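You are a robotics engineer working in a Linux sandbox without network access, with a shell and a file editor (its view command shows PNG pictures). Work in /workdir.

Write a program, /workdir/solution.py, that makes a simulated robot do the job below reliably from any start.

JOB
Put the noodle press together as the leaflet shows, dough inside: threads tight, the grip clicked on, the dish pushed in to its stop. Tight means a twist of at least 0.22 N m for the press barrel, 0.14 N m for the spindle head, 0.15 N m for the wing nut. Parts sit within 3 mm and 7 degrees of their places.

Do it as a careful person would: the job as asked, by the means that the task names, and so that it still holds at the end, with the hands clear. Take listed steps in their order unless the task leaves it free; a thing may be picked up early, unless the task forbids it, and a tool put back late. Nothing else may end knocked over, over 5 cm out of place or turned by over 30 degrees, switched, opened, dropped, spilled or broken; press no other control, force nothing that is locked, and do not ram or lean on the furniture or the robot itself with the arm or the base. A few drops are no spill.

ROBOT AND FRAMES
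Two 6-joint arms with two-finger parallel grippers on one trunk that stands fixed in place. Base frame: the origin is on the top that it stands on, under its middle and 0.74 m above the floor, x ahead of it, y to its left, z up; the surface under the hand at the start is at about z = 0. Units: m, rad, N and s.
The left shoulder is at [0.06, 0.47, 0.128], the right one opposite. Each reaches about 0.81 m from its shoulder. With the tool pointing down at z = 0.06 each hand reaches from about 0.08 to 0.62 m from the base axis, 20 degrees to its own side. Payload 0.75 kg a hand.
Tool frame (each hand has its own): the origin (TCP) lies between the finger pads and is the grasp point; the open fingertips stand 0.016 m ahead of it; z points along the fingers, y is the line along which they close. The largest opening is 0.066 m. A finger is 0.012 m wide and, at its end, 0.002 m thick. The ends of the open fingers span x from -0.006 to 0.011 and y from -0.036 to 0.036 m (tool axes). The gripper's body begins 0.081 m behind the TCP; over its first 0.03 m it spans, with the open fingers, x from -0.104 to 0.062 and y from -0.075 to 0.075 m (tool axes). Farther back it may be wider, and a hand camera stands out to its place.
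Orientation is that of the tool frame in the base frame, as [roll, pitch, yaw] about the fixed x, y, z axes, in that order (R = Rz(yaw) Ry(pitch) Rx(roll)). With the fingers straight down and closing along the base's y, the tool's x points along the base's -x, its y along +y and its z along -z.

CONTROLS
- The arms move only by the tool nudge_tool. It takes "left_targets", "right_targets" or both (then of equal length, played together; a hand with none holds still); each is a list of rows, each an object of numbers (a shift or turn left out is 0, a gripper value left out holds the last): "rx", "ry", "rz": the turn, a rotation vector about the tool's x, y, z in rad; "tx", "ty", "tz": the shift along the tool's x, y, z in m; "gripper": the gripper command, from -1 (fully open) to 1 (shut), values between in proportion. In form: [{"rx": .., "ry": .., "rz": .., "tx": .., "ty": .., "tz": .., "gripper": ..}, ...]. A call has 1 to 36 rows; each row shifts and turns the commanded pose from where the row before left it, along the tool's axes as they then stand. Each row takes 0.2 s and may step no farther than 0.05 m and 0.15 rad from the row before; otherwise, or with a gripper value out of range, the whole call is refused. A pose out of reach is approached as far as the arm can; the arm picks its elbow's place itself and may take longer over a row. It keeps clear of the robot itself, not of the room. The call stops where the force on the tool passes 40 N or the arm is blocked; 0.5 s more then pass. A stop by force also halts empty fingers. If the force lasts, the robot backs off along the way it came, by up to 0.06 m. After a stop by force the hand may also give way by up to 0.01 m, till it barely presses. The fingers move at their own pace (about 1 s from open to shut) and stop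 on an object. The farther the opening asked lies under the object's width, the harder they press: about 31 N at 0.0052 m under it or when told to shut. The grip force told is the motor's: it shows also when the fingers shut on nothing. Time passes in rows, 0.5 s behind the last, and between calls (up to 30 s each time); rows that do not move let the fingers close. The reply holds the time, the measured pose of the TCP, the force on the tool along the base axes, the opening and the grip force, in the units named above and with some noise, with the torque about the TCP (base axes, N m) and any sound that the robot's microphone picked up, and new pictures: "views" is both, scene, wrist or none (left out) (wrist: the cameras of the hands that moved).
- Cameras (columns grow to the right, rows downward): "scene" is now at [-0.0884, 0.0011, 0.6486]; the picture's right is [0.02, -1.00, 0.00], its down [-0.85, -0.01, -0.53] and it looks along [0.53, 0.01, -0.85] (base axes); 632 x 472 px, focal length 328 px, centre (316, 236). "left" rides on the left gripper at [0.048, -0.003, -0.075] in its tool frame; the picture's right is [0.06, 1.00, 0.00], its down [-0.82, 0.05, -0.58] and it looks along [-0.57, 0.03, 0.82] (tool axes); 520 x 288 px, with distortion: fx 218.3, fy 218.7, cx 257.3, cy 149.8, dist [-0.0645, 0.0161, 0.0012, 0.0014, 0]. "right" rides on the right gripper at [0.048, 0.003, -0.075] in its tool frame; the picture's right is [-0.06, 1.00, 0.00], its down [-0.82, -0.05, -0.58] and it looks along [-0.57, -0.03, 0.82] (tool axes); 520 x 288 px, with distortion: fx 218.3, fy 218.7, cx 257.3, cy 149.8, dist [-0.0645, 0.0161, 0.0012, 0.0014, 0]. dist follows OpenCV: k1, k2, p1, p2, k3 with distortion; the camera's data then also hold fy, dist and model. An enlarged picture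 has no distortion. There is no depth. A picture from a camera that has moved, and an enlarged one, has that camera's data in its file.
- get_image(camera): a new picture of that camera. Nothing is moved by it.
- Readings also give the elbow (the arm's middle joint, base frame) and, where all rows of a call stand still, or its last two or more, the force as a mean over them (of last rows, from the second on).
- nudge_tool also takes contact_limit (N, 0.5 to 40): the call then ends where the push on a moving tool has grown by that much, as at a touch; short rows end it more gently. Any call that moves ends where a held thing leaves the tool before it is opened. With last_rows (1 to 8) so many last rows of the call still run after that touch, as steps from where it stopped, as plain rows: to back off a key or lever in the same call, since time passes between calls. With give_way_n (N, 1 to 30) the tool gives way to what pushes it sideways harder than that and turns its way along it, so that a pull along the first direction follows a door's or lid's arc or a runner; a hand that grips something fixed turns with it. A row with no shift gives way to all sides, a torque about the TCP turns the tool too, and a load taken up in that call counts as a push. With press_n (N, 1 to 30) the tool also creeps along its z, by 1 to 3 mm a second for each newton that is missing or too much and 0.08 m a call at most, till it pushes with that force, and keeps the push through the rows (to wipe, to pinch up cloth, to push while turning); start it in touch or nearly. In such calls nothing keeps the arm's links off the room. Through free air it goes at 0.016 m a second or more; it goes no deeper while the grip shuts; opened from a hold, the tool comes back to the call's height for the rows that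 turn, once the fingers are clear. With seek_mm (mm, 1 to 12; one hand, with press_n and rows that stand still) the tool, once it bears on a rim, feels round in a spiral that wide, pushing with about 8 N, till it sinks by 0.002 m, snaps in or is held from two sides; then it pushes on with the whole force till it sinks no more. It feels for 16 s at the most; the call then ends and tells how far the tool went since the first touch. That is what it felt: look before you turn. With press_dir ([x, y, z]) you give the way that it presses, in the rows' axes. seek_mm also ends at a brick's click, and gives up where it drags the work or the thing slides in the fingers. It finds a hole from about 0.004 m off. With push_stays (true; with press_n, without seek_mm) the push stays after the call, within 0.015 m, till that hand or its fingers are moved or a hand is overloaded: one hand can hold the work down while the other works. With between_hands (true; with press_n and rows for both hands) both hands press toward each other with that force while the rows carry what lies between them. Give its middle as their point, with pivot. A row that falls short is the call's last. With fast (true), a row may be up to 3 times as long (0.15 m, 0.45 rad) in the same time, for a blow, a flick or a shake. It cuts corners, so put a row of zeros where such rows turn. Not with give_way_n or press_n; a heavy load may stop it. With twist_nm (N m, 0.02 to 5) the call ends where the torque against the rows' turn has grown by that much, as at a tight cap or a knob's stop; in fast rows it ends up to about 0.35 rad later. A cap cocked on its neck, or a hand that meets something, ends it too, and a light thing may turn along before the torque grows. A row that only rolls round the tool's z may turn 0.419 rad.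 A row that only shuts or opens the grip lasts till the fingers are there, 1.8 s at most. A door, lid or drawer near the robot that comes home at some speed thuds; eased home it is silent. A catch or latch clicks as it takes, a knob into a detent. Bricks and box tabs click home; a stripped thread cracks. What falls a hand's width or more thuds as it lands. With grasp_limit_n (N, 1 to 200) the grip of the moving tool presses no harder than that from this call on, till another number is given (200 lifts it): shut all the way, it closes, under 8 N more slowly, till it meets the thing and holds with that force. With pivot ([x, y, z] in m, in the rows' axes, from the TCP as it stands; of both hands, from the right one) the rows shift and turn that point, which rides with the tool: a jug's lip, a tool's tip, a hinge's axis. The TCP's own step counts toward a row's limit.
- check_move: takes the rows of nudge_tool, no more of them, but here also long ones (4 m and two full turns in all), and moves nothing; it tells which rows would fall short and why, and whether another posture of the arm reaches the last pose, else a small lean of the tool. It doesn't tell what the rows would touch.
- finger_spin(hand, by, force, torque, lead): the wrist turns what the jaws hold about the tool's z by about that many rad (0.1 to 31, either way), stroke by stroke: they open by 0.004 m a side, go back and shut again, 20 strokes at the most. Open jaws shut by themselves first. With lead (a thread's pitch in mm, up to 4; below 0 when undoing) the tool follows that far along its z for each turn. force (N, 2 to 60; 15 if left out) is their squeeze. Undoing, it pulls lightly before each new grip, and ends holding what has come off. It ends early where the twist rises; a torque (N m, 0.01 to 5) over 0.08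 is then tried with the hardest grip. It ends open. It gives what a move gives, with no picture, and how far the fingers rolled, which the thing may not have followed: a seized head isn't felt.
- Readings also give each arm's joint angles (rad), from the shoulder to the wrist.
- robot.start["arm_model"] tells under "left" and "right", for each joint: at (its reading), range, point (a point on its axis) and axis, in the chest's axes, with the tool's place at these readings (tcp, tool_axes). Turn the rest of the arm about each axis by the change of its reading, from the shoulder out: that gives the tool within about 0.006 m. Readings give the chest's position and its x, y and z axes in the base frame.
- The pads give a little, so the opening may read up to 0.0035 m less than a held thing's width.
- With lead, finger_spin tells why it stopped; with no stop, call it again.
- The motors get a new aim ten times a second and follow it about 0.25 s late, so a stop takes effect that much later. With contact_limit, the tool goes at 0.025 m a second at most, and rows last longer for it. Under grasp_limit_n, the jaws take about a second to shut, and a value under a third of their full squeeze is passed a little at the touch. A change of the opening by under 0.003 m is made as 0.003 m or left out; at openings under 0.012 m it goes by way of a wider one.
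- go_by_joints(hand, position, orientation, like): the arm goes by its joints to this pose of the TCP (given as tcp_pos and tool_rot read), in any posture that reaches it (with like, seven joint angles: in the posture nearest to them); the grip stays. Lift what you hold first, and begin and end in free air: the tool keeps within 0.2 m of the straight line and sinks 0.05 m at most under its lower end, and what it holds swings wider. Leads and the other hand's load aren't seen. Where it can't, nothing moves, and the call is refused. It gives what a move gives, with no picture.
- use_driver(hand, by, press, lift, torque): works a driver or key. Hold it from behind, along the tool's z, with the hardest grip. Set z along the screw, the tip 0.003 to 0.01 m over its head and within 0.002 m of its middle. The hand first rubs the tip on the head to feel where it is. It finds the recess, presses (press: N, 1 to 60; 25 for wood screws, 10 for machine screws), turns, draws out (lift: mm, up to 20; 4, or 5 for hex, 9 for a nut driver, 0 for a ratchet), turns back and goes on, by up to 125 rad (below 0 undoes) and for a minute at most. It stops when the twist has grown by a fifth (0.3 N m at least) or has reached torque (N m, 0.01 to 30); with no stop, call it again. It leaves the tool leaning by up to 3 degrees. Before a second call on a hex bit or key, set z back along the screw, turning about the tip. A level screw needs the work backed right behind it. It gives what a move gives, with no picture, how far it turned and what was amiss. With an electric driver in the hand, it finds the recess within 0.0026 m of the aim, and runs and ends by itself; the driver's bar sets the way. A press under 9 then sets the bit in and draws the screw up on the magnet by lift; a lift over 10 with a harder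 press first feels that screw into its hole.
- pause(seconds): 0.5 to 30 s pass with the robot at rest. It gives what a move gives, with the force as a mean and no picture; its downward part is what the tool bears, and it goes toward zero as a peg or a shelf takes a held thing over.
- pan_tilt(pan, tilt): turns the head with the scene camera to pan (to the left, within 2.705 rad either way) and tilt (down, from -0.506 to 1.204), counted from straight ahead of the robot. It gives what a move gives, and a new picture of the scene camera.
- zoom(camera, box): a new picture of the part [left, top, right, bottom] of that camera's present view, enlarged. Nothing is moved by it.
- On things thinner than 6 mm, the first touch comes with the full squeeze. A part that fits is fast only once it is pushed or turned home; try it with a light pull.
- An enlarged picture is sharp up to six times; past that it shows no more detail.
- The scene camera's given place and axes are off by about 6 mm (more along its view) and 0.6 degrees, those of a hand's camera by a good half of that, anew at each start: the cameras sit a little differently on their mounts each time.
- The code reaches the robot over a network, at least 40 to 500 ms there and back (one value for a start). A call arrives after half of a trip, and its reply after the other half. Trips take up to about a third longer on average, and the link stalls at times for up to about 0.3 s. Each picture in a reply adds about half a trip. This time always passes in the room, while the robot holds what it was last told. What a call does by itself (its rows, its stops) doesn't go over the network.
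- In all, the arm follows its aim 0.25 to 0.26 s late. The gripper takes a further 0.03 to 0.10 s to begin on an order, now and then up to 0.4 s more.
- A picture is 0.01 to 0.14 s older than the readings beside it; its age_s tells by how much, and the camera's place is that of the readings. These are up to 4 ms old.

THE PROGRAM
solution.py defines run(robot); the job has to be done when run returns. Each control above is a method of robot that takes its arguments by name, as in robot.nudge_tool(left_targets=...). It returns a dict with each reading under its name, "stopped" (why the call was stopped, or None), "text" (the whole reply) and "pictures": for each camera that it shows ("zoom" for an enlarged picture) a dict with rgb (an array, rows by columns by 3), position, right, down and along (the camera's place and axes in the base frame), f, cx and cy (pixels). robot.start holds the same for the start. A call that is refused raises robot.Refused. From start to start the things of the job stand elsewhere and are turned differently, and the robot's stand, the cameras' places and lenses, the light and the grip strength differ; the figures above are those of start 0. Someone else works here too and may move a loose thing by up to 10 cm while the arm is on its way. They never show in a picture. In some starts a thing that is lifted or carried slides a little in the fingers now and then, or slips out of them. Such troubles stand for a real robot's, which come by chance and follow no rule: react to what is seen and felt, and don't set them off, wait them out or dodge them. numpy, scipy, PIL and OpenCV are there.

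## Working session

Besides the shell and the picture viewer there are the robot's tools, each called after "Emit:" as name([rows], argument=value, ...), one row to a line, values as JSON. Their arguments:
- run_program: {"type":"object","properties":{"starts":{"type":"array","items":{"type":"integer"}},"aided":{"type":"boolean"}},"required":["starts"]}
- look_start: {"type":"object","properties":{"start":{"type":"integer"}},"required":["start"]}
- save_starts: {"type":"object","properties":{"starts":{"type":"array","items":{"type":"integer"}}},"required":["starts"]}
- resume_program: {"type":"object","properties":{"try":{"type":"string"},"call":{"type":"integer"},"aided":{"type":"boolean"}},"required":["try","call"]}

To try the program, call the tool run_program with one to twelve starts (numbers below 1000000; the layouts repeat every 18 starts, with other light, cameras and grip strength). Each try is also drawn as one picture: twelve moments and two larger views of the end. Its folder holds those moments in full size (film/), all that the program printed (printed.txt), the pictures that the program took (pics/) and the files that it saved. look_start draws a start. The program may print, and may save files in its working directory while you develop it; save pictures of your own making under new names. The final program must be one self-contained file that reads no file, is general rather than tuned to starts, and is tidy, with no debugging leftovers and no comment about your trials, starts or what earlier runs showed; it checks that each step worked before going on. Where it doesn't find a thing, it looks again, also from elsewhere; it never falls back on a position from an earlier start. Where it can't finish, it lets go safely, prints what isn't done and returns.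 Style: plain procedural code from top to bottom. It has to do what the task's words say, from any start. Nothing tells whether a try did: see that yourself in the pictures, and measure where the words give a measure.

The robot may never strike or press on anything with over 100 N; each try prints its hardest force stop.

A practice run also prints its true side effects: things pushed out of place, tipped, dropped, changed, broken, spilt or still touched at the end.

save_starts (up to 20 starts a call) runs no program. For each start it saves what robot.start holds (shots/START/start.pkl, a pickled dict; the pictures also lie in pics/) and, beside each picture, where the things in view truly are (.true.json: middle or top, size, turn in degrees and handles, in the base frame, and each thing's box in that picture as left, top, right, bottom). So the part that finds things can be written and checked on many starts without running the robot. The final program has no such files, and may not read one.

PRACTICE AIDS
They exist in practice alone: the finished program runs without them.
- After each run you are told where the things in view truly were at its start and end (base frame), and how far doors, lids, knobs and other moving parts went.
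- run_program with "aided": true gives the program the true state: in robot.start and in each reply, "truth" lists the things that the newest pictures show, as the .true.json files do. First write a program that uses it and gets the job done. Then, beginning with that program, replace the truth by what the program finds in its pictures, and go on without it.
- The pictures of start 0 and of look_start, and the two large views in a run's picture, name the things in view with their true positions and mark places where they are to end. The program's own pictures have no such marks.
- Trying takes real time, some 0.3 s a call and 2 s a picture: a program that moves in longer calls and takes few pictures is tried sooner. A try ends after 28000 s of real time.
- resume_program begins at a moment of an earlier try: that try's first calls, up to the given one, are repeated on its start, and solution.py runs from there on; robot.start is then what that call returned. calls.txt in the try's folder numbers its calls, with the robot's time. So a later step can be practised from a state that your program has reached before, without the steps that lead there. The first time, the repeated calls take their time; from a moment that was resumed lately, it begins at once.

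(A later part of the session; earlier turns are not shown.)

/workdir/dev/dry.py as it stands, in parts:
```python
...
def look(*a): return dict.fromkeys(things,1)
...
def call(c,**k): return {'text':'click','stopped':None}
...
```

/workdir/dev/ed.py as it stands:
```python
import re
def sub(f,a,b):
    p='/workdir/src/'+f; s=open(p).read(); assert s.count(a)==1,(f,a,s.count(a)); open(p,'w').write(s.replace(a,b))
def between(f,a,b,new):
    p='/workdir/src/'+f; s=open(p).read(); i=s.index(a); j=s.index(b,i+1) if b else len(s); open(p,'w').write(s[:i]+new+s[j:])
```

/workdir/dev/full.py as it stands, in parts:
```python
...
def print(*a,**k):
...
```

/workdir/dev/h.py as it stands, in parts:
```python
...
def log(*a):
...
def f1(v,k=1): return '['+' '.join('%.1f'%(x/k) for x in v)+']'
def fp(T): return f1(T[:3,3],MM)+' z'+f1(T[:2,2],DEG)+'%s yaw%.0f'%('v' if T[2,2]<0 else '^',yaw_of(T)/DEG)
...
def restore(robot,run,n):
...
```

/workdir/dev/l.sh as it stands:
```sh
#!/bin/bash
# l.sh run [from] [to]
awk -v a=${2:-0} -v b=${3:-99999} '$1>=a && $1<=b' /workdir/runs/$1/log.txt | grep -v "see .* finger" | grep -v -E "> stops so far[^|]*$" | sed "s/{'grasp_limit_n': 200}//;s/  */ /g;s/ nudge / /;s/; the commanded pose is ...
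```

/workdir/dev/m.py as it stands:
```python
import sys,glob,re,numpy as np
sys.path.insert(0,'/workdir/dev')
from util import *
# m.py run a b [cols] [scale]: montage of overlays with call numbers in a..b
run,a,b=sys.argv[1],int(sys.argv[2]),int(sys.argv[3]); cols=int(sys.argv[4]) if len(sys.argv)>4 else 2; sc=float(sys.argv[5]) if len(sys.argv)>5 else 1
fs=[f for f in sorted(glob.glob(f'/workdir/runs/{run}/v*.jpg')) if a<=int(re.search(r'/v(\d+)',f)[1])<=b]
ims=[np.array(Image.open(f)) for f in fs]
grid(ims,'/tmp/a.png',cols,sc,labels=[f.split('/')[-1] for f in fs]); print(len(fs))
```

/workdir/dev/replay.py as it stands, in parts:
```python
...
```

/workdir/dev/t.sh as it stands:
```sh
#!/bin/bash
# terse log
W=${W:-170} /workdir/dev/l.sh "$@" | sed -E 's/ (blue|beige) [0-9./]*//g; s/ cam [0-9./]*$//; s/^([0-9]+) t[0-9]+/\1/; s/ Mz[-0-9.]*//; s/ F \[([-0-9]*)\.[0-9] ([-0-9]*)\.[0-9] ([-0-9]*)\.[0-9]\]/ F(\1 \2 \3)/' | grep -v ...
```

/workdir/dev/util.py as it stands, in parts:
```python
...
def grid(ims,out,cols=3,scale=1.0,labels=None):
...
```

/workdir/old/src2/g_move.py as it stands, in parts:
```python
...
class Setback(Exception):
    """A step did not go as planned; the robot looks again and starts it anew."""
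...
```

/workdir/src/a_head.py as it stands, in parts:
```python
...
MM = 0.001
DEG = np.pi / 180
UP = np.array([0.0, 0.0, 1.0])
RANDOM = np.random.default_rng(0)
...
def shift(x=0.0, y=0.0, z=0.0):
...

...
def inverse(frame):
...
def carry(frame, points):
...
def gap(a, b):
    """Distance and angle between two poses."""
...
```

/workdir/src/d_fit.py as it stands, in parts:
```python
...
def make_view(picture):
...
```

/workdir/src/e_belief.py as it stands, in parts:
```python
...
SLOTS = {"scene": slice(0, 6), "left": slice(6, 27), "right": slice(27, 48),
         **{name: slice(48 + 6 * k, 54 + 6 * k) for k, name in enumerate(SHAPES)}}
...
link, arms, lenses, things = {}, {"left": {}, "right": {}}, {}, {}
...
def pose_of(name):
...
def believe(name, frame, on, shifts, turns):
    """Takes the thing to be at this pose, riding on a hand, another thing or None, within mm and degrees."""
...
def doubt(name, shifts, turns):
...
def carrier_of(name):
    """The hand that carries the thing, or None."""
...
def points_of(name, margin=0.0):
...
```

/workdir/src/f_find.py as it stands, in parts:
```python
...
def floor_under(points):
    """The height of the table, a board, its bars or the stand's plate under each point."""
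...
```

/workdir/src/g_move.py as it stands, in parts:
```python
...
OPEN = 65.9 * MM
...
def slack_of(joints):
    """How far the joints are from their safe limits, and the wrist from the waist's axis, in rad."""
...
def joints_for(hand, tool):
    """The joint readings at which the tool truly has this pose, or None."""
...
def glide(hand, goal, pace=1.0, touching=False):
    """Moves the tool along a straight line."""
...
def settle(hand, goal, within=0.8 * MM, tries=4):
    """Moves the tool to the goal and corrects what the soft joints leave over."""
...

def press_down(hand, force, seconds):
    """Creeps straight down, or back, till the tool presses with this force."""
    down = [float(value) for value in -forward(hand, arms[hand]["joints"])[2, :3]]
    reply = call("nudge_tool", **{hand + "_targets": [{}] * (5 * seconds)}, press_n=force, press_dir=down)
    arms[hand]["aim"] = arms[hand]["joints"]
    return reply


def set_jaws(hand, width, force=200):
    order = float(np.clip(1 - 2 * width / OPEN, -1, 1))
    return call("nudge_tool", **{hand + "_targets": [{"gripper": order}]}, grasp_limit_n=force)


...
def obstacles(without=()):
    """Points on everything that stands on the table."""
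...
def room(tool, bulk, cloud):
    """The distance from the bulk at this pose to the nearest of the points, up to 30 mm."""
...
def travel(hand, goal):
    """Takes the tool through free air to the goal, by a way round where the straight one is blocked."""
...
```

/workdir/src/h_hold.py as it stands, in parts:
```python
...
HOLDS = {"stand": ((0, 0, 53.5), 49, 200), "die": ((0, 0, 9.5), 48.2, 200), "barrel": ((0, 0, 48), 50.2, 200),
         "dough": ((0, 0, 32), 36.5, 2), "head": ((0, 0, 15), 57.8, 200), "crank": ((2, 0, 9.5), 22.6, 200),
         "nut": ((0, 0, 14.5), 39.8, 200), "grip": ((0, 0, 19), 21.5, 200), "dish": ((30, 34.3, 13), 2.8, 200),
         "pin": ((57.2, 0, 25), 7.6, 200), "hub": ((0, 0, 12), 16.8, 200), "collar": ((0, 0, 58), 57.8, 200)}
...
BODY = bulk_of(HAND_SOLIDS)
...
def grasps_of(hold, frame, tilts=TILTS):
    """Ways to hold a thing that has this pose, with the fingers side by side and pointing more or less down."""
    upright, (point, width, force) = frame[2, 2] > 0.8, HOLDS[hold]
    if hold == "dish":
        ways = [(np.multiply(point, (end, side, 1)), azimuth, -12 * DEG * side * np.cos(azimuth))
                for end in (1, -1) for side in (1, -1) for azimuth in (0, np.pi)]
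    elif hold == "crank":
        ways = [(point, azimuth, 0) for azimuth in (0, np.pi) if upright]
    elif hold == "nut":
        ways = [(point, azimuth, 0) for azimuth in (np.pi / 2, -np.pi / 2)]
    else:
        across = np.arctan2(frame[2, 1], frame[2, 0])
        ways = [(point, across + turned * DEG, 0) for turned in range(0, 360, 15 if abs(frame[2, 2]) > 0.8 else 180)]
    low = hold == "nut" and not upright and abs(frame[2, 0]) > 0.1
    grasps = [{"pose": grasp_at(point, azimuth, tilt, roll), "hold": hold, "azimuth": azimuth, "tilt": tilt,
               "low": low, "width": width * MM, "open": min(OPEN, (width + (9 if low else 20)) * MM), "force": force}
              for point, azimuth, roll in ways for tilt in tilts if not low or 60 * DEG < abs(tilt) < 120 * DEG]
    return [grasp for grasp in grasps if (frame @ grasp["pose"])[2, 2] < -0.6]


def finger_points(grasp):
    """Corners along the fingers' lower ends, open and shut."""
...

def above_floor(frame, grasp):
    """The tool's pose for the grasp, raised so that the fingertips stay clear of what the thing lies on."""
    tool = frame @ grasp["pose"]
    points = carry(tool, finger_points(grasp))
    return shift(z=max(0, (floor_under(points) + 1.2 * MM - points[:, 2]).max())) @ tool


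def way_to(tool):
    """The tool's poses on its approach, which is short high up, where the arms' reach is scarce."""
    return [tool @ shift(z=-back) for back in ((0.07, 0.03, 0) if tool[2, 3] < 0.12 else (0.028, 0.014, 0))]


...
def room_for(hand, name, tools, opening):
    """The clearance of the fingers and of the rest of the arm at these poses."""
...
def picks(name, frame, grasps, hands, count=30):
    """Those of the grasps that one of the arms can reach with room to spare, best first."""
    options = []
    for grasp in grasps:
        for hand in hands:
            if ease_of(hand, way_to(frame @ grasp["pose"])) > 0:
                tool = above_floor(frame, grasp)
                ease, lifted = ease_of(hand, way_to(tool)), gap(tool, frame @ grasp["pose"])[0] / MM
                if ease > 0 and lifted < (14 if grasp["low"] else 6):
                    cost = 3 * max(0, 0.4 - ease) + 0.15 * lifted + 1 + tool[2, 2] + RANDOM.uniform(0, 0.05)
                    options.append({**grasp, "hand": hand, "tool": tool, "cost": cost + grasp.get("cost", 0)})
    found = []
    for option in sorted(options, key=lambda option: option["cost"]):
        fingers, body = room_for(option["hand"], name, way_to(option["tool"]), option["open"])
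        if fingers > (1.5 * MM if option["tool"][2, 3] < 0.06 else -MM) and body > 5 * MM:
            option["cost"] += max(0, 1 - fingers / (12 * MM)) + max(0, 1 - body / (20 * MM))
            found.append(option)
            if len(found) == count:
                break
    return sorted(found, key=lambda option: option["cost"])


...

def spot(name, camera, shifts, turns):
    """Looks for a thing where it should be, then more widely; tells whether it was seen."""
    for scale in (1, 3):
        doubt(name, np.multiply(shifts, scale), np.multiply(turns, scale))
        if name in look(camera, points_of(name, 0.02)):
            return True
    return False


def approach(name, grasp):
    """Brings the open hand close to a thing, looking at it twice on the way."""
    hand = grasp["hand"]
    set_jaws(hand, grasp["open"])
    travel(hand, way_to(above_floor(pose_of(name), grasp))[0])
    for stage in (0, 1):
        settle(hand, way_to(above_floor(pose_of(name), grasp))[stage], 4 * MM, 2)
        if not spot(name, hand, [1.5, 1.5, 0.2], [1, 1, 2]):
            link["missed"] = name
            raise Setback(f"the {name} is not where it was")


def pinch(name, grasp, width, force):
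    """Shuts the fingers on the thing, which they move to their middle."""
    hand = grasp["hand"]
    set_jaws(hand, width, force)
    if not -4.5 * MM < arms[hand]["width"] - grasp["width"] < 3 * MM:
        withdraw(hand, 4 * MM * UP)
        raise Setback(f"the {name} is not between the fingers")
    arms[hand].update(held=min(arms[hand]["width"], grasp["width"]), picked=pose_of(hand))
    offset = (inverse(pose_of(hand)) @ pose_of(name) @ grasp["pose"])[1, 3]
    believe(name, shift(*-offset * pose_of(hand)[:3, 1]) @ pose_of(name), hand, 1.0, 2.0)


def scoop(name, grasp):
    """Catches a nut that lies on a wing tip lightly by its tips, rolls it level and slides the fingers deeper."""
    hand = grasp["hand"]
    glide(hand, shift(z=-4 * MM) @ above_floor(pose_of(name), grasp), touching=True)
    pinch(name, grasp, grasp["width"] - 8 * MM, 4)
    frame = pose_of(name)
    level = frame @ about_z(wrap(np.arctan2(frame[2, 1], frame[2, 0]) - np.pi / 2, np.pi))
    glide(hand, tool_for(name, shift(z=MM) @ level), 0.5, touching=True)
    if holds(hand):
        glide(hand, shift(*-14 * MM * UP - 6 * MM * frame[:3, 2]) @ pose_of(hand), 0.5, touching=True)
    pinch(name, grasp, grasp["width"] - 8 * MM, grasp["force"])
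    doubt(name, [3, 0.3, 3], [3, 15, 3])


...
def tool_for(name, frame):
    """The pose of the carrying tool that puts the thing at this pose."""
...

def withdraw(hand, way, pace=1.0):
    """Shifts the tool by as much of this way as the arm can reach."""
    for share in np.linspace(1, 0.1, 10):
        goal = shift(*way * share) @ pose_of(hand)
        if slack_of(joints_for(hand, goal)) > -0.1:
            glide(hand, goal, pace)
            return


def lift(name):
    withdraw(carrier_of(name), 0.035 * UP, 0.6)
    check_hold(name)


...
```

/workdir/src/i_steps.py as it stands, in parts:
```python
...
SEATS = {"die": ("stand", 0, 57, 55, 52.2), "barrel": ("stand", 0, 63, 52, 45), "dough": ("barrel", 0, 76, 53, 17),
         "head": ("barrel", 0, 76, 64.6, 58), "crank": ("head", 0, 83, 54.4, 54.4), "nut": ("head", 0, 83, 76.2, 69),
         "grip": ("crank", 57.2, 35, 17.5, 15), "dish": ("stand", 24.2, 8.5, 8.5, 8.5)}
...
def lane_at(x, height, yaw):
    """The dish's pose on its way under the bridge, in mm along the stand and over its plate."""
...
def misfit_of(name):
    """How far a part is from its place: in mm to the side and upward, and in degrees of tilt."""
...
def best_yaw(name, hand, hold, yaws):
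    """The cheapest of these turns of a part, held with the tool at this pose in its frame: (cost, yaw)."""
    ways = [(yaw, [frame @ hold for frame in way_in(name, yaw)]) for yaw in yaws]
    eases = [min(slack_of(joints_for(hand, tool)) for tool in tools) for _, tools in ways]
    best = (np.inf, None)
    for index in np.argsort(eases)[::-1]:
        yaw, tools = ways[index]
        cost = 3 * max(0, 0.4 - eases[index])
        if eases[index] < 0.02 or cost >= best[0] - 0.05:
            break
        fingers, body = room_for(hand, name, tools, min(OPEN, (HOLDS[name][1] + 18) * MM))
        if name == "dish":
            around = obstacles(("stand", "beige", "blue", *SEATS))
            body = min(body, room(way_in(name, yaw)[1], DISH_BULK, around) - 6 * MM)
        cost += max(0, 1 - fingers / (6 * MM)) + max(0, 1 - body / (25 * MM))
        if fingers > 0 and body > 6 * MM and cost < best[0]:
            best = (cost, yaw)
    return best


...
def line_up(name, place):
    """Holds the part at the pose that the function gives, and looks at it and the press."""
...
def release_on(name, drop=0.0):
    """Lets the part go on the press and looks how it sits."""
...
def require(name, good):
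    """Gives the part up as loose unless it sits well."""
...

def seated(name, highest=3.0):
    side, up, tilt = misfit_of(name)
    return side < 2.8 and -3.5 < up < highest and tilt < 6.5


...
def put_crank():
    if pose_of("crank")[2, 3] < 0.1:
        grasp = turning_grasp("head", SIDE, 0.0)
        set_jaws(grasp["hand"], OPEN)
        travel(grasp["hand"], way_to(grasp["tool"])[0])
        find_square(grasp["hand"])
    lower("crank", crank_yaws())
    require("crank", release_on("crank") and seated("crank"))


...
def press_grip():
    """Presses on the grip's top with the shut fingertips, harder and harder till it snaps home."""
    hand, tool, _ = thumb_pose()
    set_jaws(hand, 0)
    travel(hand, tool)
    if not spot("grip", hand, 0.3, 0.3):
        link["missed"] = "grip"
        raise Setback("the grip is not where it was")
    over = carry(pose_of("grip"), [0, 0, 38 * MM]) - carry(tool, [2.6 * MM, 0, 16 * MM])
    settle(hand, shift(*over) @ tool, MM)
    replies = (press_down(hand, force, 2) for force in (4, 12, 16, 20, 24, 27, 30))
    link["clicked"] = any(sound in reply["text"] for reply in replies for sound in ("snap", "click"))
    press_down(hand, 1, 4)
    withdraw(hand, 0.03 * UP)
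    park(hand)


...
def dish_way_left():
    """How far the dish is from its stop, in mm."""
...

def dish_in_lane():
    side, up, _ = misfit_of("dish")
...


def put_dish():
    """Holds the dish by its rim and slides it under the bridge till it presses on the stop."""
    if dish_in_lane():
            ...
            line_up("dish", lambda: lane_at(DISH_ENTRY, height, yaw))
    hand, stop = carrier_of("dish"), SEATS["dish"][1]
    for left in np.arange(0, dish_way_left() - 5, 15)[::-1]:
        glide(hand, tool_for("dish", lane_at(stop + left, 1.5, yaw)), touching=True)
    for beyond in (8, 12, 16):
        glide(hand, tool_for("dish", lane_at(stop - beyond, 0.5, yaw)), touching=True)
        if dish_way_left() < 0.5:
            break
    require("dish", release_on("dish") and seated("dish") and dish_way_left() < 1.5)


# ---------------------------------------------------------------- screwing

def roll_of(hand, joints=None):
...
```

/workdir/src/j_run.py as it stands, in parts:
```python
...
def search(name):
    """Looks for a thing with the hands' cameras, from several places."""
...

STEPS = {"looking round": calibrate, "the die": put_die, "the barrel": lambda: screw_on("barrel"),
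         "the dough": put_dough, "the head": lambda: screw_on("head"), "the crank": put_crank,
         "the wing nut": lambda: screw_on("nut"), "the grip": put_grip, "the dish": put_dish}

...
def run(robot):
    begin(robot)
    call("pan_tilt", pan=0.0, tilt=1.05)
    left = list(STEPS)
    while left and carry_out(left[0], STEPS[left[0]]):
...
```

```bash
cd /workdir && python dev/m.py 037_start6 381 402 3 0.7; cp /tmp/a.png /tmp/b.png; dev/t.sh 037_start6 392 404 | cut -c1-130; dev/t.sh 037_start9 66 78 | cut -c1-130; python dev/m.py 037_start9 70 77 2 0.7; cat > /tmp/r1.py <<'E'
import sys; sys.path.insert(0,'/workdir/dev')
exec(open('/workdir/dev/replay.py').read())
for n in (100,135,160,300,380,382,383,385,403):
    restore(None,'037_start6',n)
    if 'crank' in things: print(n,fp(pose_of('crank')), f1(np.sqrt(np.diag(cov)[SLOTS['crank']])*1000))
E
python /tmp/r1.py
```

```text
7

392 see scene stand 0.67/0.1 head 0.75/0.2 barrel 0.71/0.1
392 see scene stand 0.68/0.1 dish 0.76/0.1 grip 0.66/0.1 nut 0.81/0.1 barrel 0.58/0.1
393 see scene stand 0.66/0.3 head 0.85/0.3 barrel 0.71/0.3
394 see scene stand 0.69/0.3 head 0.85/0.3 barrel 0.75/0.3
394 DO locate crank
395 see scene crank 0.66/0.5
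396 L 1 [246.2 499.7 280.9] z[-0.1 -0.7]v yaw180 F(-0 0 0) w65.9/0 
397 L 28 [295.2 52.1 152.3] z[-0.3 0.7]v yaw118 F(1 -1 3) w65.9/0 
398 L 3 [295.2 52.4 151.2] z[-0.4 0.9]v yaw118 F(-2 1 1) w65.9/0 
399 see left stand 0.75/0.6 dish 0.74/0.8 head 0.66/0.6 grip 0.62/0.6 barrel 0.77/0.6 crank 0.76/2.2
401 L 8 [294.6 52.9 148.2] z[-0.6 1.3]v yaw141 F(1 -2 2) w65.9/0 
402 see left stand 0.68/0.3 head 0.63/0.2 grip 0.62/0.6 barrel 0.77/0.2 crank 0.89/0.4
403 DO lower crank 
403 DO take crank R-110 c1.3
404 R 1 [245.2 -502.0 275.1] z[0.3 1.3]v yaw180 F(4 -0 4) w28.1/0 


66 see right crank 0.80/1.3
66 DO drag_stand [260.0 -37.5 0.1] z[0.0 0.0]^ yaw-180
66 DO take stand R-15 c0.3
67 R 1 [362.1 -270.2 85.3] z[0.4 4.6]v yaw90 F(-0 -0 0) w65.9/0 
68 R 29 [369.4 -50.0 128.6] z[-0.4 14.2]v yaw-89 F(-8 -10 -3) w65.9/0 
69 see right stand 0.67/2.2 die 0.83/4.0
70 R 7 [368.3 -36.6 90.6] z[-0.0 14.4]v yaw-88 F(1 2 3) w65.9/0 
71 see right stand 0.74/0.6 head 0.66/0.5 barrel 0.79/0.5 die 0.84/0.6
72 R 6 [370.3 -31.5 62.7] z[0.5 14.2]v yaw-88 F(0 -0 6) w65.9/0 
73 R 4 [370.2 -31.0 63.0] z[1.0 14.6]v yaw-88 F(10 11 -0) w65.9/0 
74 R 4 [367.8 -30.8 60.6] z[0.3 14.4]v yaw-89 F(-7 -11 -1) w65.9/0 
75 R 4 [367.6 -30.6 61.8] z[0.3 14.1]v yaw-88 F(-8 -11 -0) w65.9/0 
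76 R 1 [364.7 -29.1 62.1] z[0.1 13.9]v yaw-89 F(0 0 5) w57.0/33 
77 R 4 [367.7 -30.8 63.4] z[0.4 13.7]v yaw-89 F(4 4 -3) w49.9/33 
77 PRINT the die: the stand is not between the fingers
78 R 1 [368.2 -30.3 63.4] z[0.5 13.8]v yaw-89 F(4 6 1) w65.9/0 

1
100 [593.7 -17.5 11.8] z[-1.0 -57.3]^ yaw-1 [1.8 1.7 0.7 11.0 19.5 7.7]
135 [593.6 -17.6 11.7] z[-1.0 -57.3]^ yaw-1 [1.7 1.6 0.7 10.3 18.1 7.2]
160 [325.8 -69.1 13.6] z[-5.8 57.0]^ yaw-174 [1.3 1.2 0.7 9.3 12.9 6.6]
300 [326.5 -69.0 12.3] z[-5.8 57.0]v yaw-174 [1.2 1.1 0.3 4.5 5.9 5.1]
380 [326.5 -69.1 12.3] z[-5.8 57.0]v yaw-174 [1.2 1.2 0.3 4.4 5.6 5.5]
382 [326.6 -69.1 12.3] z[-5.9 57.0]v yaw-174 [4.9 4.9 0.7 55.4 55.5 110.5]
383 [307.0 -74.8 12.1] z[-3.8 57.1]v yaw-176 [1.3 1.2 0.7 8.0 46.6 6.2]
385 [306.7 -76.6 14.1] z[-3.0 56.5]v yaw-177 [1.4 1.2 0.7 8.1 43.7 9.8]
403 [309.5 -43.1 12.6] z[-5.5 57.0]v yaw-174 [1.2 1.1 0.8 19.3 13.1 7.1]
```

View /tmp/b.png

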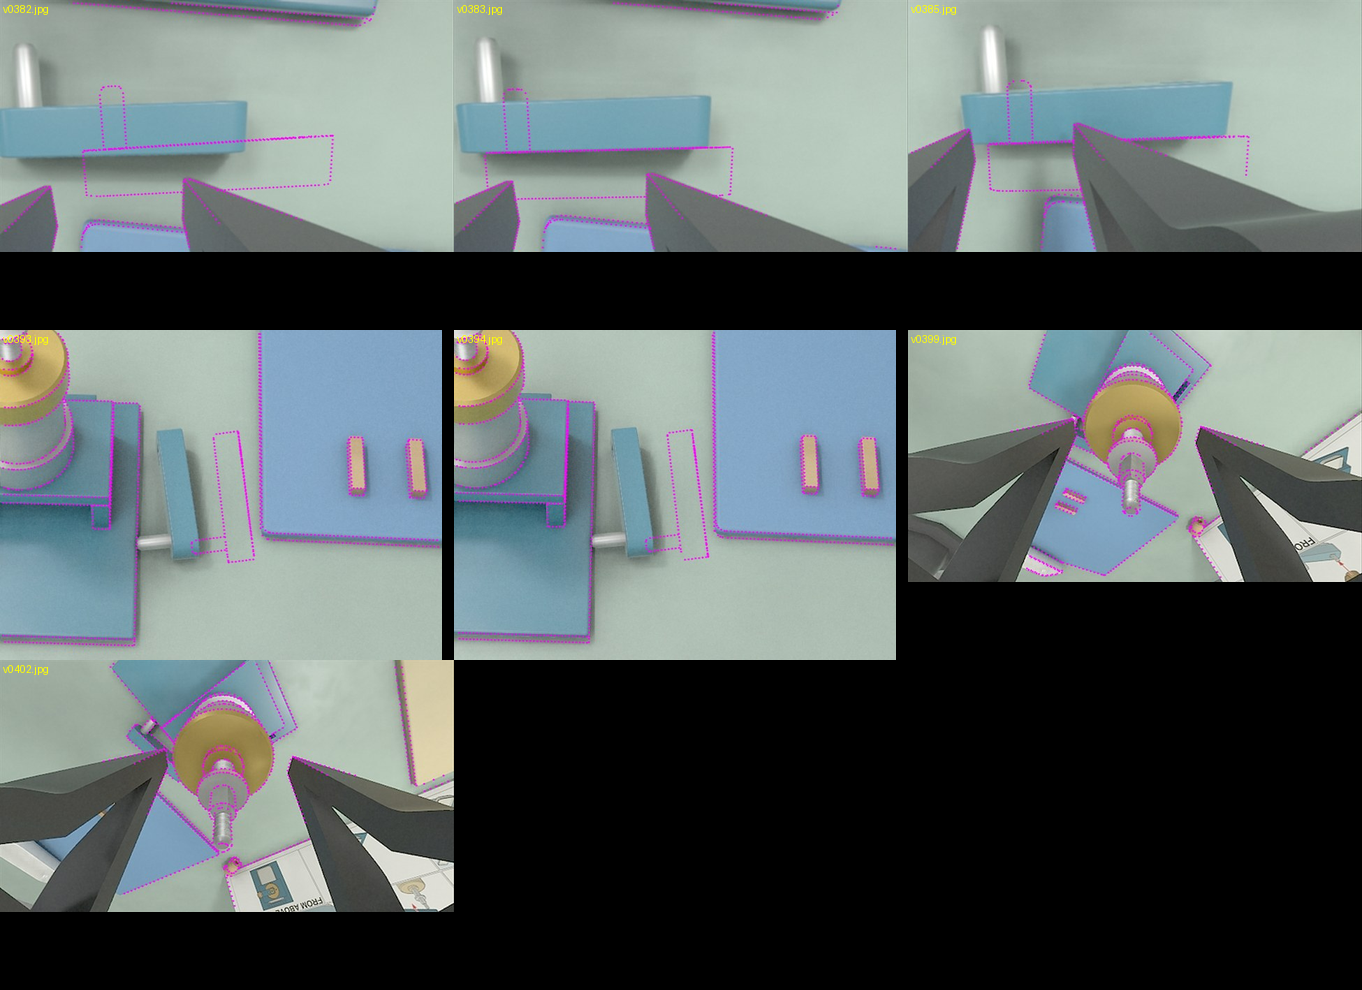

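```bash
cd /workdir && grep -E "  DO |PRINT" runs/037_start6/log.txt | awk '$1<160' | awk '{printf "%s:%s:%s ", $1,$4,$5}'; echo; cat > /tmp/s.py <<'E'
import glob,re,collections,numpy as np
d=collections.defaultdict(list)
for f in sorted(glob.glob('/workdir/runs/03[4-7]_start*/log.txt')):
    name=None
    for l in open(f):
        m=re.search(r'DO (take|screw) (\w+)',l)
        if m: name=m[2]; k=0; kind=m[1]
        elif name and re.search(r'see (left|right)',l):
            m=re.search(name+r' ([\d.]+)/([\d.]+)',l)
            if m:
                d[kind,name].append((float(m[1]),float(m[2]))); k+=1
                if k==2: name=None
        elif 'PRINT' in l: name=None
for k,v in sorted(d.items()):
    v=sorted(v); print(k,len(v),' '.join('%.2f/%.0f'%x for x in v[:6]),'| far',' '.join('%.2f/%.0f'%x for x in sorted(v,key=lambda x:-x[1])[:3]))
E
python /tmp/s.py
```

```text
5:locate:stand 6:locate:beige 7:locate:blue 8:locate:leaflet 9:locate:dish 11:locate:head 15:locate:dough 19:locate:barrel 23:locate:die 24:locate:crank 28:locate:grip 29:locate:nut 30:locate:barrel 34:search:barrel 37:locate:barrel 45:locate:barrel 53:locate:barrel 61:locate:barrel 69:locate:barrel 73:locate:dough 77:search:dough 80:locate:dough 88:locate:dough 96:locate:dough 104:locate:dough 112:locate:dough 135:locate:leaflet 136:drag_stand:[290.0 136:take:stand 156:locate:crank 157:lower:die 157:take:die 
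('screw', 'barrel') 24 0.67/0 0.68/0 0.68/1 0.69/0 0.70/0 0.71/2 | far 0.72/3 0.71/2 0.71/2
('screw', 'head') 22 0.62/0 0.62/1 0.63/4 0.64/0 0.64/0 0.65/0 | far 0.63/4 0.66/3 0.67/2
('screw', 'nut') 18 0.76/1 0.77/1 0.77/1 0.78/0 0.79/0 0.79/0 | far 0.82/2 0.79/2 0.76/1
('take', 'barrel') 32 0.52/3 0.56/0 0.58/4 0.60/0 0.61/1 0.61/7 | far 0.61/7 0.64/5 0.67/5
('take', 'crank') 46 0.50/2 0.54/20 0.68/1 0.70/1 0.70/1 0.71/1 | far 0.54/20 0.81/5 0.85/4
('take', 'die') 26 0.68/1 0.73/2 0.74/3 0.75/0 0.78/1 0.82/0 | far 0.94/4 0.95/3 0.74/3
('take', 'dish') 26 0.74/0 0.74/0 0.75/1 0.76/0 0.76/2 0.76/2 | far 0.81/3 0.76/2 0.76/2
('take', 'dough') 24 0.66/1 0.71/2 0.76/1 0.77/0 0.77/0 0.77/2 | far 0.83/3 0.95/2 0.71/2
('take', 'grip') 22 0.71/0 0.71/1 0.72/0 0.72/0 0.72/0 0.73/0 | far 0.74/3 0.82/2 0.78/2
('take', 'head') 26 0.57/0 0.61/0 0.62/1 0.63/1 0.63/1 0.64/1 | far 0.70/3 0.66/3 0.64/2
('take', 'nut') 32 0.73/2 0.74/0 0.74/1 0.76/2 0.77/1 0.77/1 | far 0.84/3 0.85/3 0.83/2
('take', 'stand') 41 0.55/0 0.59/0 0.62/0 0.65/2 0.66/1 0.66/1 | far 0.71/3 0.66/3 0.66/3
```

View /tmp/a.png

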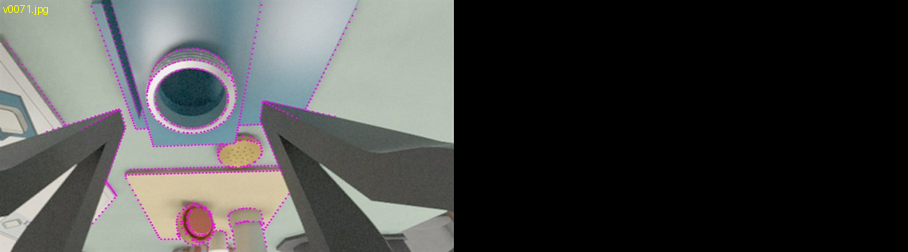

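```bash
cd /workdir && head -30 runs/037_start6/calls.txt | awk '{printf "%s:%s ",$1,$4}'; sed -n 1,400p runs/037_start6/log.txt | awk '$1<=30' | grep -v nudge | cut -c1-110 | head -40; ls runs/037_start6/pics | head -12; cat > /tmp/g.py <<'E'
import sys,glob; sys.path.insert(0,'/workdir/dev')
from util import *
import numpy as np
fs=sorted(glob.glob('/workdir/runs/037_start6/pics/*_zoom.png'),key=lambda f:int(f.split('/')[-1].split('_')[0]))[:9]
grid([np.array(Image.open(f).convert('RGB')) for f in fs],'/tmp/a.png',3,0.7,labels=[f.split('/')[-1] for f in fs])
E
python /tmp/g.py
```

```text
1:pan_tilt 2:nudge_tool 3:nudge_tool 4:zoom 5:zoom 6:zoom 7:zoom 8:zoom 9:zoom 10:zoom 11:zoom 12:zoom 13:zoom 14:zoom 15:zoom 16:zoom 17:zoom 18:zoom 19:zoom 20:zoom 21:zoom 22:zoom 23:zoom 24:zoom 25:zoom 26:zoom 27:zoom 28:zoom 29:zoom 30:zoom 1 t1 STEP looking round
5 t10   DO locate  stand
6 t10     see scene stand 0.72/3.4 cam 2.7/0.76
6 t10   DO locate  beige
7 t10     see scene beige 0.77/0.7 cam 1.2/0.13
7 t10   DO locate  blue
8 t10     see scene blue 0.68/2.0 cam 1.8/0.17
8 t10   DO locate  leaflet
9 t10   DO locate  dish
11 t10     see scene dish 0.77/0.1 cam 0.0/0.00
11 t10   DO locate  head
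15 t10     see scene head 0.67/0.1 cam 0.0/0.00
15 t10   DO locate  dough
19 t10   DO locate  barrel
23 t10   DO locate  die
24 t10     see scene die 0.89/0.1 cam 0.1/0.00
24 t10   DO locate  crank
28 t10     see scene crank 0.68/9.9 cam 1.4/0.09
28 t10   DO locate  grip
29 t10     see scene grip 0.68/0.0 cam 0.0/0.00
29 t10   DO locate  nut
30 t10     see scene nut 0.77/0.4 cam 0.1/0.00
30 t10   DO locate  barrel
000_left.json
000_left.png
000_right.json
000_right.png
000_scene.json
000_scene.png
001_scene.json
001_scene.png
005_zoom.json
005_zoom.png
006_zoom.json
006_zoom.png
```

View /tmp/a.png

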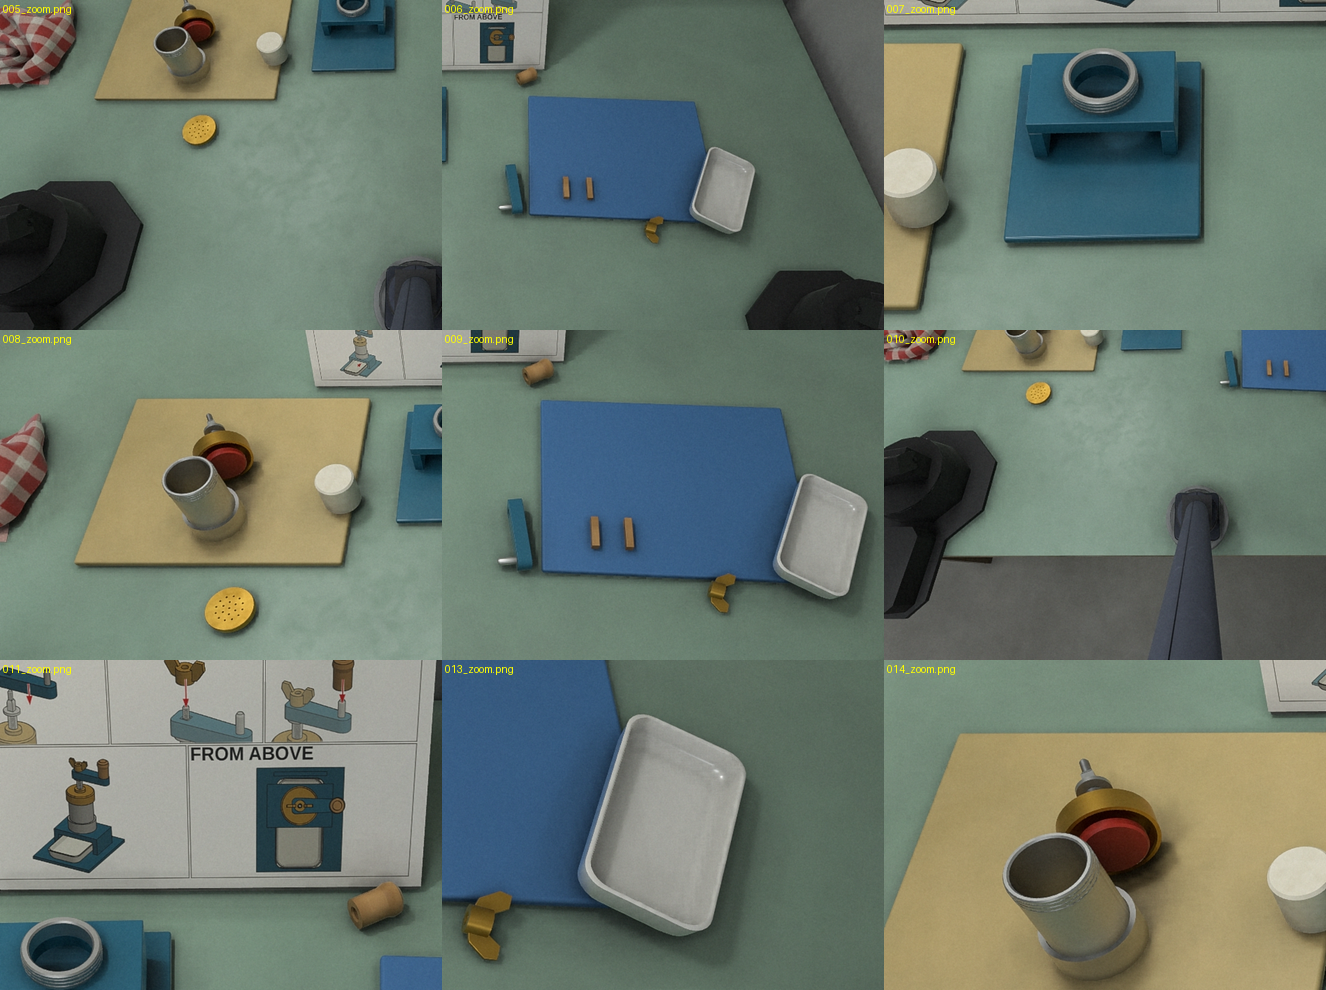

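```bash
cd /workdir && cat > /tmp/e2.py <<'E'
exec(open('/workdir/dev/ed.py').read())
sub('j_run.py','''    call("pan_tilt", pan=0.0, tilt=1.05)
''','''    lenses["scene"]["pose"] = make_view(call("pan_tilt", pan=0.0, tilt=1.05)["pictures"]["scene"])["pose"]
''')
between('g_move.py','def press_down(','def set_jaws(','''def press(hand, force, seconds, way=-UP):
    """Creeps along the way, or back, till the tool presses with this force."""
    way = [float(value) for value in way @ pose_of(hand)[:3, :3]]
    reply = call("nudge_tool", **{hand + "_targets": [{}] * (5 * seconds)}, press_n=force, press_dir=way)
    arms[hand]["aim"] = arms[hand]["joints"]
    return reply


''')
for f in ('i_steps.py','j_run.py'):
    p='/workdir/src/'+f; s=open(p).read().replace('press_down(','press('); open(p,'w').write(s)
between('h_hold.py','def spot(','def scoop(','''def spot(name, camera, shifts, turns):
    """Looks for a thing where it should be, then more widely; returns its agreement, or 0 if it is not seen."""
    for scale in (1, 3):
        doubt(name, np.multiply(shifts, scale), np.multiply(turns, scale))
        seen = look(camera, points_of(name, 0.02))
        if name in seen:
            return seen[name]
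    return 0


def approach(name, grasp):
    """Brings the open hand close to a thing, looking at it twice on the way."""
    hand, least = grasp["hand"], 0.45 if name in ("stand", "barrel", "head") else 0.58
    set_jaws(hand, grasp["open"])
    travel(hand, way_to(above_floor(pose_of(name), grasp))[0])
    for stage in (0, 1):
        settle(hand, way_to(above_floor(pose_of(name), grasp))[stage], 4 * MM, 2)
        before = pose_of(name)
        if spot(name, hand, [1.5, 1.5, 0.2], [1, 1, 2]) < least or gap(before, pose_of(name))[0] > 0.012:
            link["missed"] = name
            raise Setback(f"the {name} is not where it was")


def pinch(name, grasp, width, force):
    """Shuts the fingers on the thing, which they move to their middle."""
    hand = grasp["hand"]
    for _ in range(3):
        set_jaws(hand, width, force)
        if arms[hand]["width"] < grasp["width"] + 1.5 * MM:
            break
    if not -4.5 * MM < arms[hand]["width"] - grasp["width"] < 3 * MM:
        withdraw(hand, 4 * MM * UP)
        raise Setback(f"the {name} is not between the fingers")
    arms[hand].update(held=min(arms[hand]["width"], grasp["width"]), picked=pose_of(hand))
    offset = (inverse(pose_of(hand)) @ pose_of(name) @ grasp["pose"])[1, 3]
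    believe(name, shift(*-offset * pose_of(hand)[:3, 1]) @ pose_of(name), hand, 1.0, 2.0)


''')
sub('h_hold.py','''        glide(hand, shift(*-14 * MM * UP - 6 * MM * frame[:3, 2]) @ pose_of(hand), 0.5, touching=True)
''','''        deeper = shift(*-14 * MM * UP - 6 * MM * frame[:3, 2]) @ pose_of(hand)
        glide(hand, shift(z=max(0, depth_of(deeper, grasp) - 5 * MM)) @ deeper, 0.5, touching=True)
''')
between('h_hold.py','def above_floor(','def way_to(','''def depth_of(tool, grasp):
    """How far the fingertips would lie below the table or a board."""
    points = carry(tool, finger_points(grasp))
    return (floor_under(points) - points[:, 2]).max()


def above_floor(frame, grasp):
    """The tool's pose for the grasp, raised so that the fingertips stay clear of what the thing lies on."""
    tool = frame @ grasp["pose"]
    return shift(z=max(0, depth_of(tool, grasp) + 1.2 * MM)) @ tool


''')
between('h_hold.py','def withdraw(','def lift(','''def withdraw(hand, way, pace=1.0):
    """Shifts the tool by as much of this way as is free and within the arm's reach."""
    start, cloud, goal = pose_of(hand), obstacles(), None
    least = min(room(start, BODY, cloud) - MM, 6 * MM)
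    for step in [shift(*way * share) @ start for share in np.linspace(0.1, 1, 10)]:
        if slack_of(joints_for(hand, step)) < -0.1 or room(step, BODY, cloud) < least:
            break
        goal = step
    if goal is not None:
        glide(hand, goal, pace)


''')
sub('h_hold.py','''        ways = [(point, across + turned * DEG, 0) for turned in range(0, 360, 15 if abs(frame[2, 2]) > 0.8 else 180)]
''','''        turns = range(0, 360, 15) if abs(frame[2, 2]) > 0.8 else (0, 180, 14, 194, -14, 166, 26, 206, -26, 154)
        ways = [(point, across + turned * DEG, 0) for turned in turns]
''')
sub('h_hold.py','''                    cost = 3 * max(0, 0.4 - ease) + 0.15 * lifted + 1 + tool[2, 2] + RANDOM.uniform(0, 0.05)
''','''                    cost = (3 * max(0, 0.4 - ease) + 0.15 * lifted + 1 + tool[2, 2] + 2 * abs(tool[2, 1])
                            + RANDOM.uniform(0, 0.05))
''')
sub('h_hold.py','with the fingers side by side and pointing more or less down','with the fingers about side by side and pointing more or less down')
sub('i_steps.py','''        fingers, body = room_for(hand, name, tools, min(OPEN, (HOLDS[name][1] + 18) * MM))
''','''        retreat = [tool for tool in way_to(tools[-1])[:2] if name == "dish" and joints_for(hand, tool) is not None]
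        fingers, body = room_for(hand, name, tools + retreat, min(OPEN, (HOLDS[name][1] + 18) * MM))
''')
sub('i_steps.py','''def seated(name, highest=3.0):
    side, up, tilt = misfit_of(name)
    return side < 2.8 and -3.5 < up < highest and tilt < 6.5
''','''def seated(name, highest=3.0, steepest=6.5):
    side, up, tilt = misfit_of(name)
    return side < 2.8 and -3.5 < up < highest and tilt < steepest
''')
sub('i_steps.py','release_on("crank") and seated("crank"))','release_on("crank") and seated("crank", 6, 9))')
between('i_steps.py','''    hand, stop = carrier_of("dish")''','# ---------------------------------------------------------------- screwing','''    hand, stop = carrier_of("dish"), SEATS["dish"][1]
    for left in np.arange(7, dish_way_left() - 5, 15)[::-1]:
        glide(hand, tool_for("dish", lane_at(stop + left, 1.5, yaw)), touching=True)
    line_up("dish", lambda: lane_at(stop + 7, 1.5, yaw))
    settle(hand, tool_for("dish", lane_at(stop + 4, 1, yaw)), MM, 3)
    glide(hand, tool_for("dish", lane_at(stop, 0.5, yaw)), touching=True)
    for force in (9, 1):
        press(hand, force, 3, -pose_of("stand")[:3, 0])
    require("dish", release_on("dish") and dish_is_home())


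''')
sub('i_steps.py','''def dish_in_lane():''','''def dish_is_home():
    return seated("dish") and misfit_of("dish")[0] < 2.3 and dish_way_left() < 1.5


def dish_in_lane():''')
sub('j_run.py','''STEPS = {"looking round"''','''def check_press():
    """A last look at every part; a dish that has been shifted is pushed home again."""
    if not dish_is_home():
        put_dish()
    for name in SEATS:
        if not seated(name):
            raise Setback(f"the {name} does not sit in its place")


STEPS = {"looking round"''')
sub('j_run.py','"the dish": put_dish}','"the dish": put_dish,\n         "the last look": check_press}')
E
python /tmp/e2.py && python dev/build.py dev && cat dev/dry.py
```

```text
2270 lines
# dry run of the planner with perfect execution
exec(open('/workdir/dev/world.py').read())
import traceback
V=len(sys.argv)>2 and sys.argv[2]=='v'
out=[]
def drive(hand,postures,pace=1.0,touching=False,**o):
    arms[hand]['joints']=arms[hand]['aim']=postures[-1]
def dough_shows_inside(): return True
def press_down(*a): return {'text':'snap'}
def set_jaws(hand,width,force=200): arms[hand]['width']=width
_pinch=pinch
def pinch(name,grasp,width,force):
    arms[grasp['hand']]['width']=arms[grasp['hand']]['held']=grasp['width']; believe(name,pose_of(name),grasp['hand'],1,1)
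def look(*a): return dict.fromkeys(things,1)
def review():
    for h in SIDE: park(h)
def find_square(hand): believe('head',pose_of('head')@about_z(RANDOM.uniform(0,1.57)),'barrel',.3,.3)
def call(c,**k): return {'text':'click','stopped':None}
def screw(name):
    g=turning_grasp(name,SIDE); out.append('[%s %.2f]'%(g['hand'][0].upper(),ease_of(g['hand'],way_to(g['tool'])))); approach(name,g); believe(name,seat_of(name,SEATS[name][4]),SEATS[name][0],1,1)
def release_on(name,drop=0):
    let_go(name,SEATS[name][0],1,1,0.035); F=pose_of(name); y=yaw_of(F)-yaw_of(pose_of(SEATS[name][0]))
    believe(name,seat_of(name,SEATS[name][4 if name not in (*THREADS,'grip') else 3],y),SEATS[name][0],1,1); return True
def log(*a): pass
_take=take
def take(name,g):
    out.append('%s:%s%+.0f(%.1f)'%(name,g['hand'][0].upper(),g['tilt']/DEG,g['cost'])); _take(name,g)
_sd=set_down
def set_down(name,F):
    out.append('>(%.0f,%.0f%s)'%(*F[:2,3]/0.01,'' if F[2,2]>0.9 else ' LYING')); _sd(name,F)
_ds=drag_stand
def drag_stand(goal):
    y=yaw_of(pose_of('stand')); sq=board_gap(swept(goal)); _ds(goal); out.append('>(%.0f,%.0f %+.0f gap%.0f)'%(*goal[:2,3]/MM,wrap(yaw_of(goal)-y)/DEG,sq/MM)); ims.append(topmap(330,link['reserved']))
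ims=[]; labels=[]
for s in eval(sys.argv[1]):
    world(s); out.clear(); t=time.process_time(); n0=len(ims); slow=[]
    for h in SIDE: arms[h]['joints']=joints_for(h,pose(DOWN,[0.25,0.5*SIDE[h],0.28]))
    for title,step in STEPS.items():
        t1=time.process_time()
        try: review(); step is calibrate or place_stand(); step()
        except Setback as e: out.append('!!! %s: %s'%(title,e)); break
        if time.process_time()-t1>6: slow.append('%s %.0fs'%(title,time.process_time()-t1))
    if len(ims)==n0: ims.append(topmap(330))
    labels+=[str(s)]*(len(ims)-n0)
    print(s,' '.join(out).replace(' >','>'),'| %.0fs'%(time.process_time()-t),slow,flush=True)
grid(ims,'/tmp/dry%s.png'%eval(sys.argv[1])[0],3,1,labels=labels)
```

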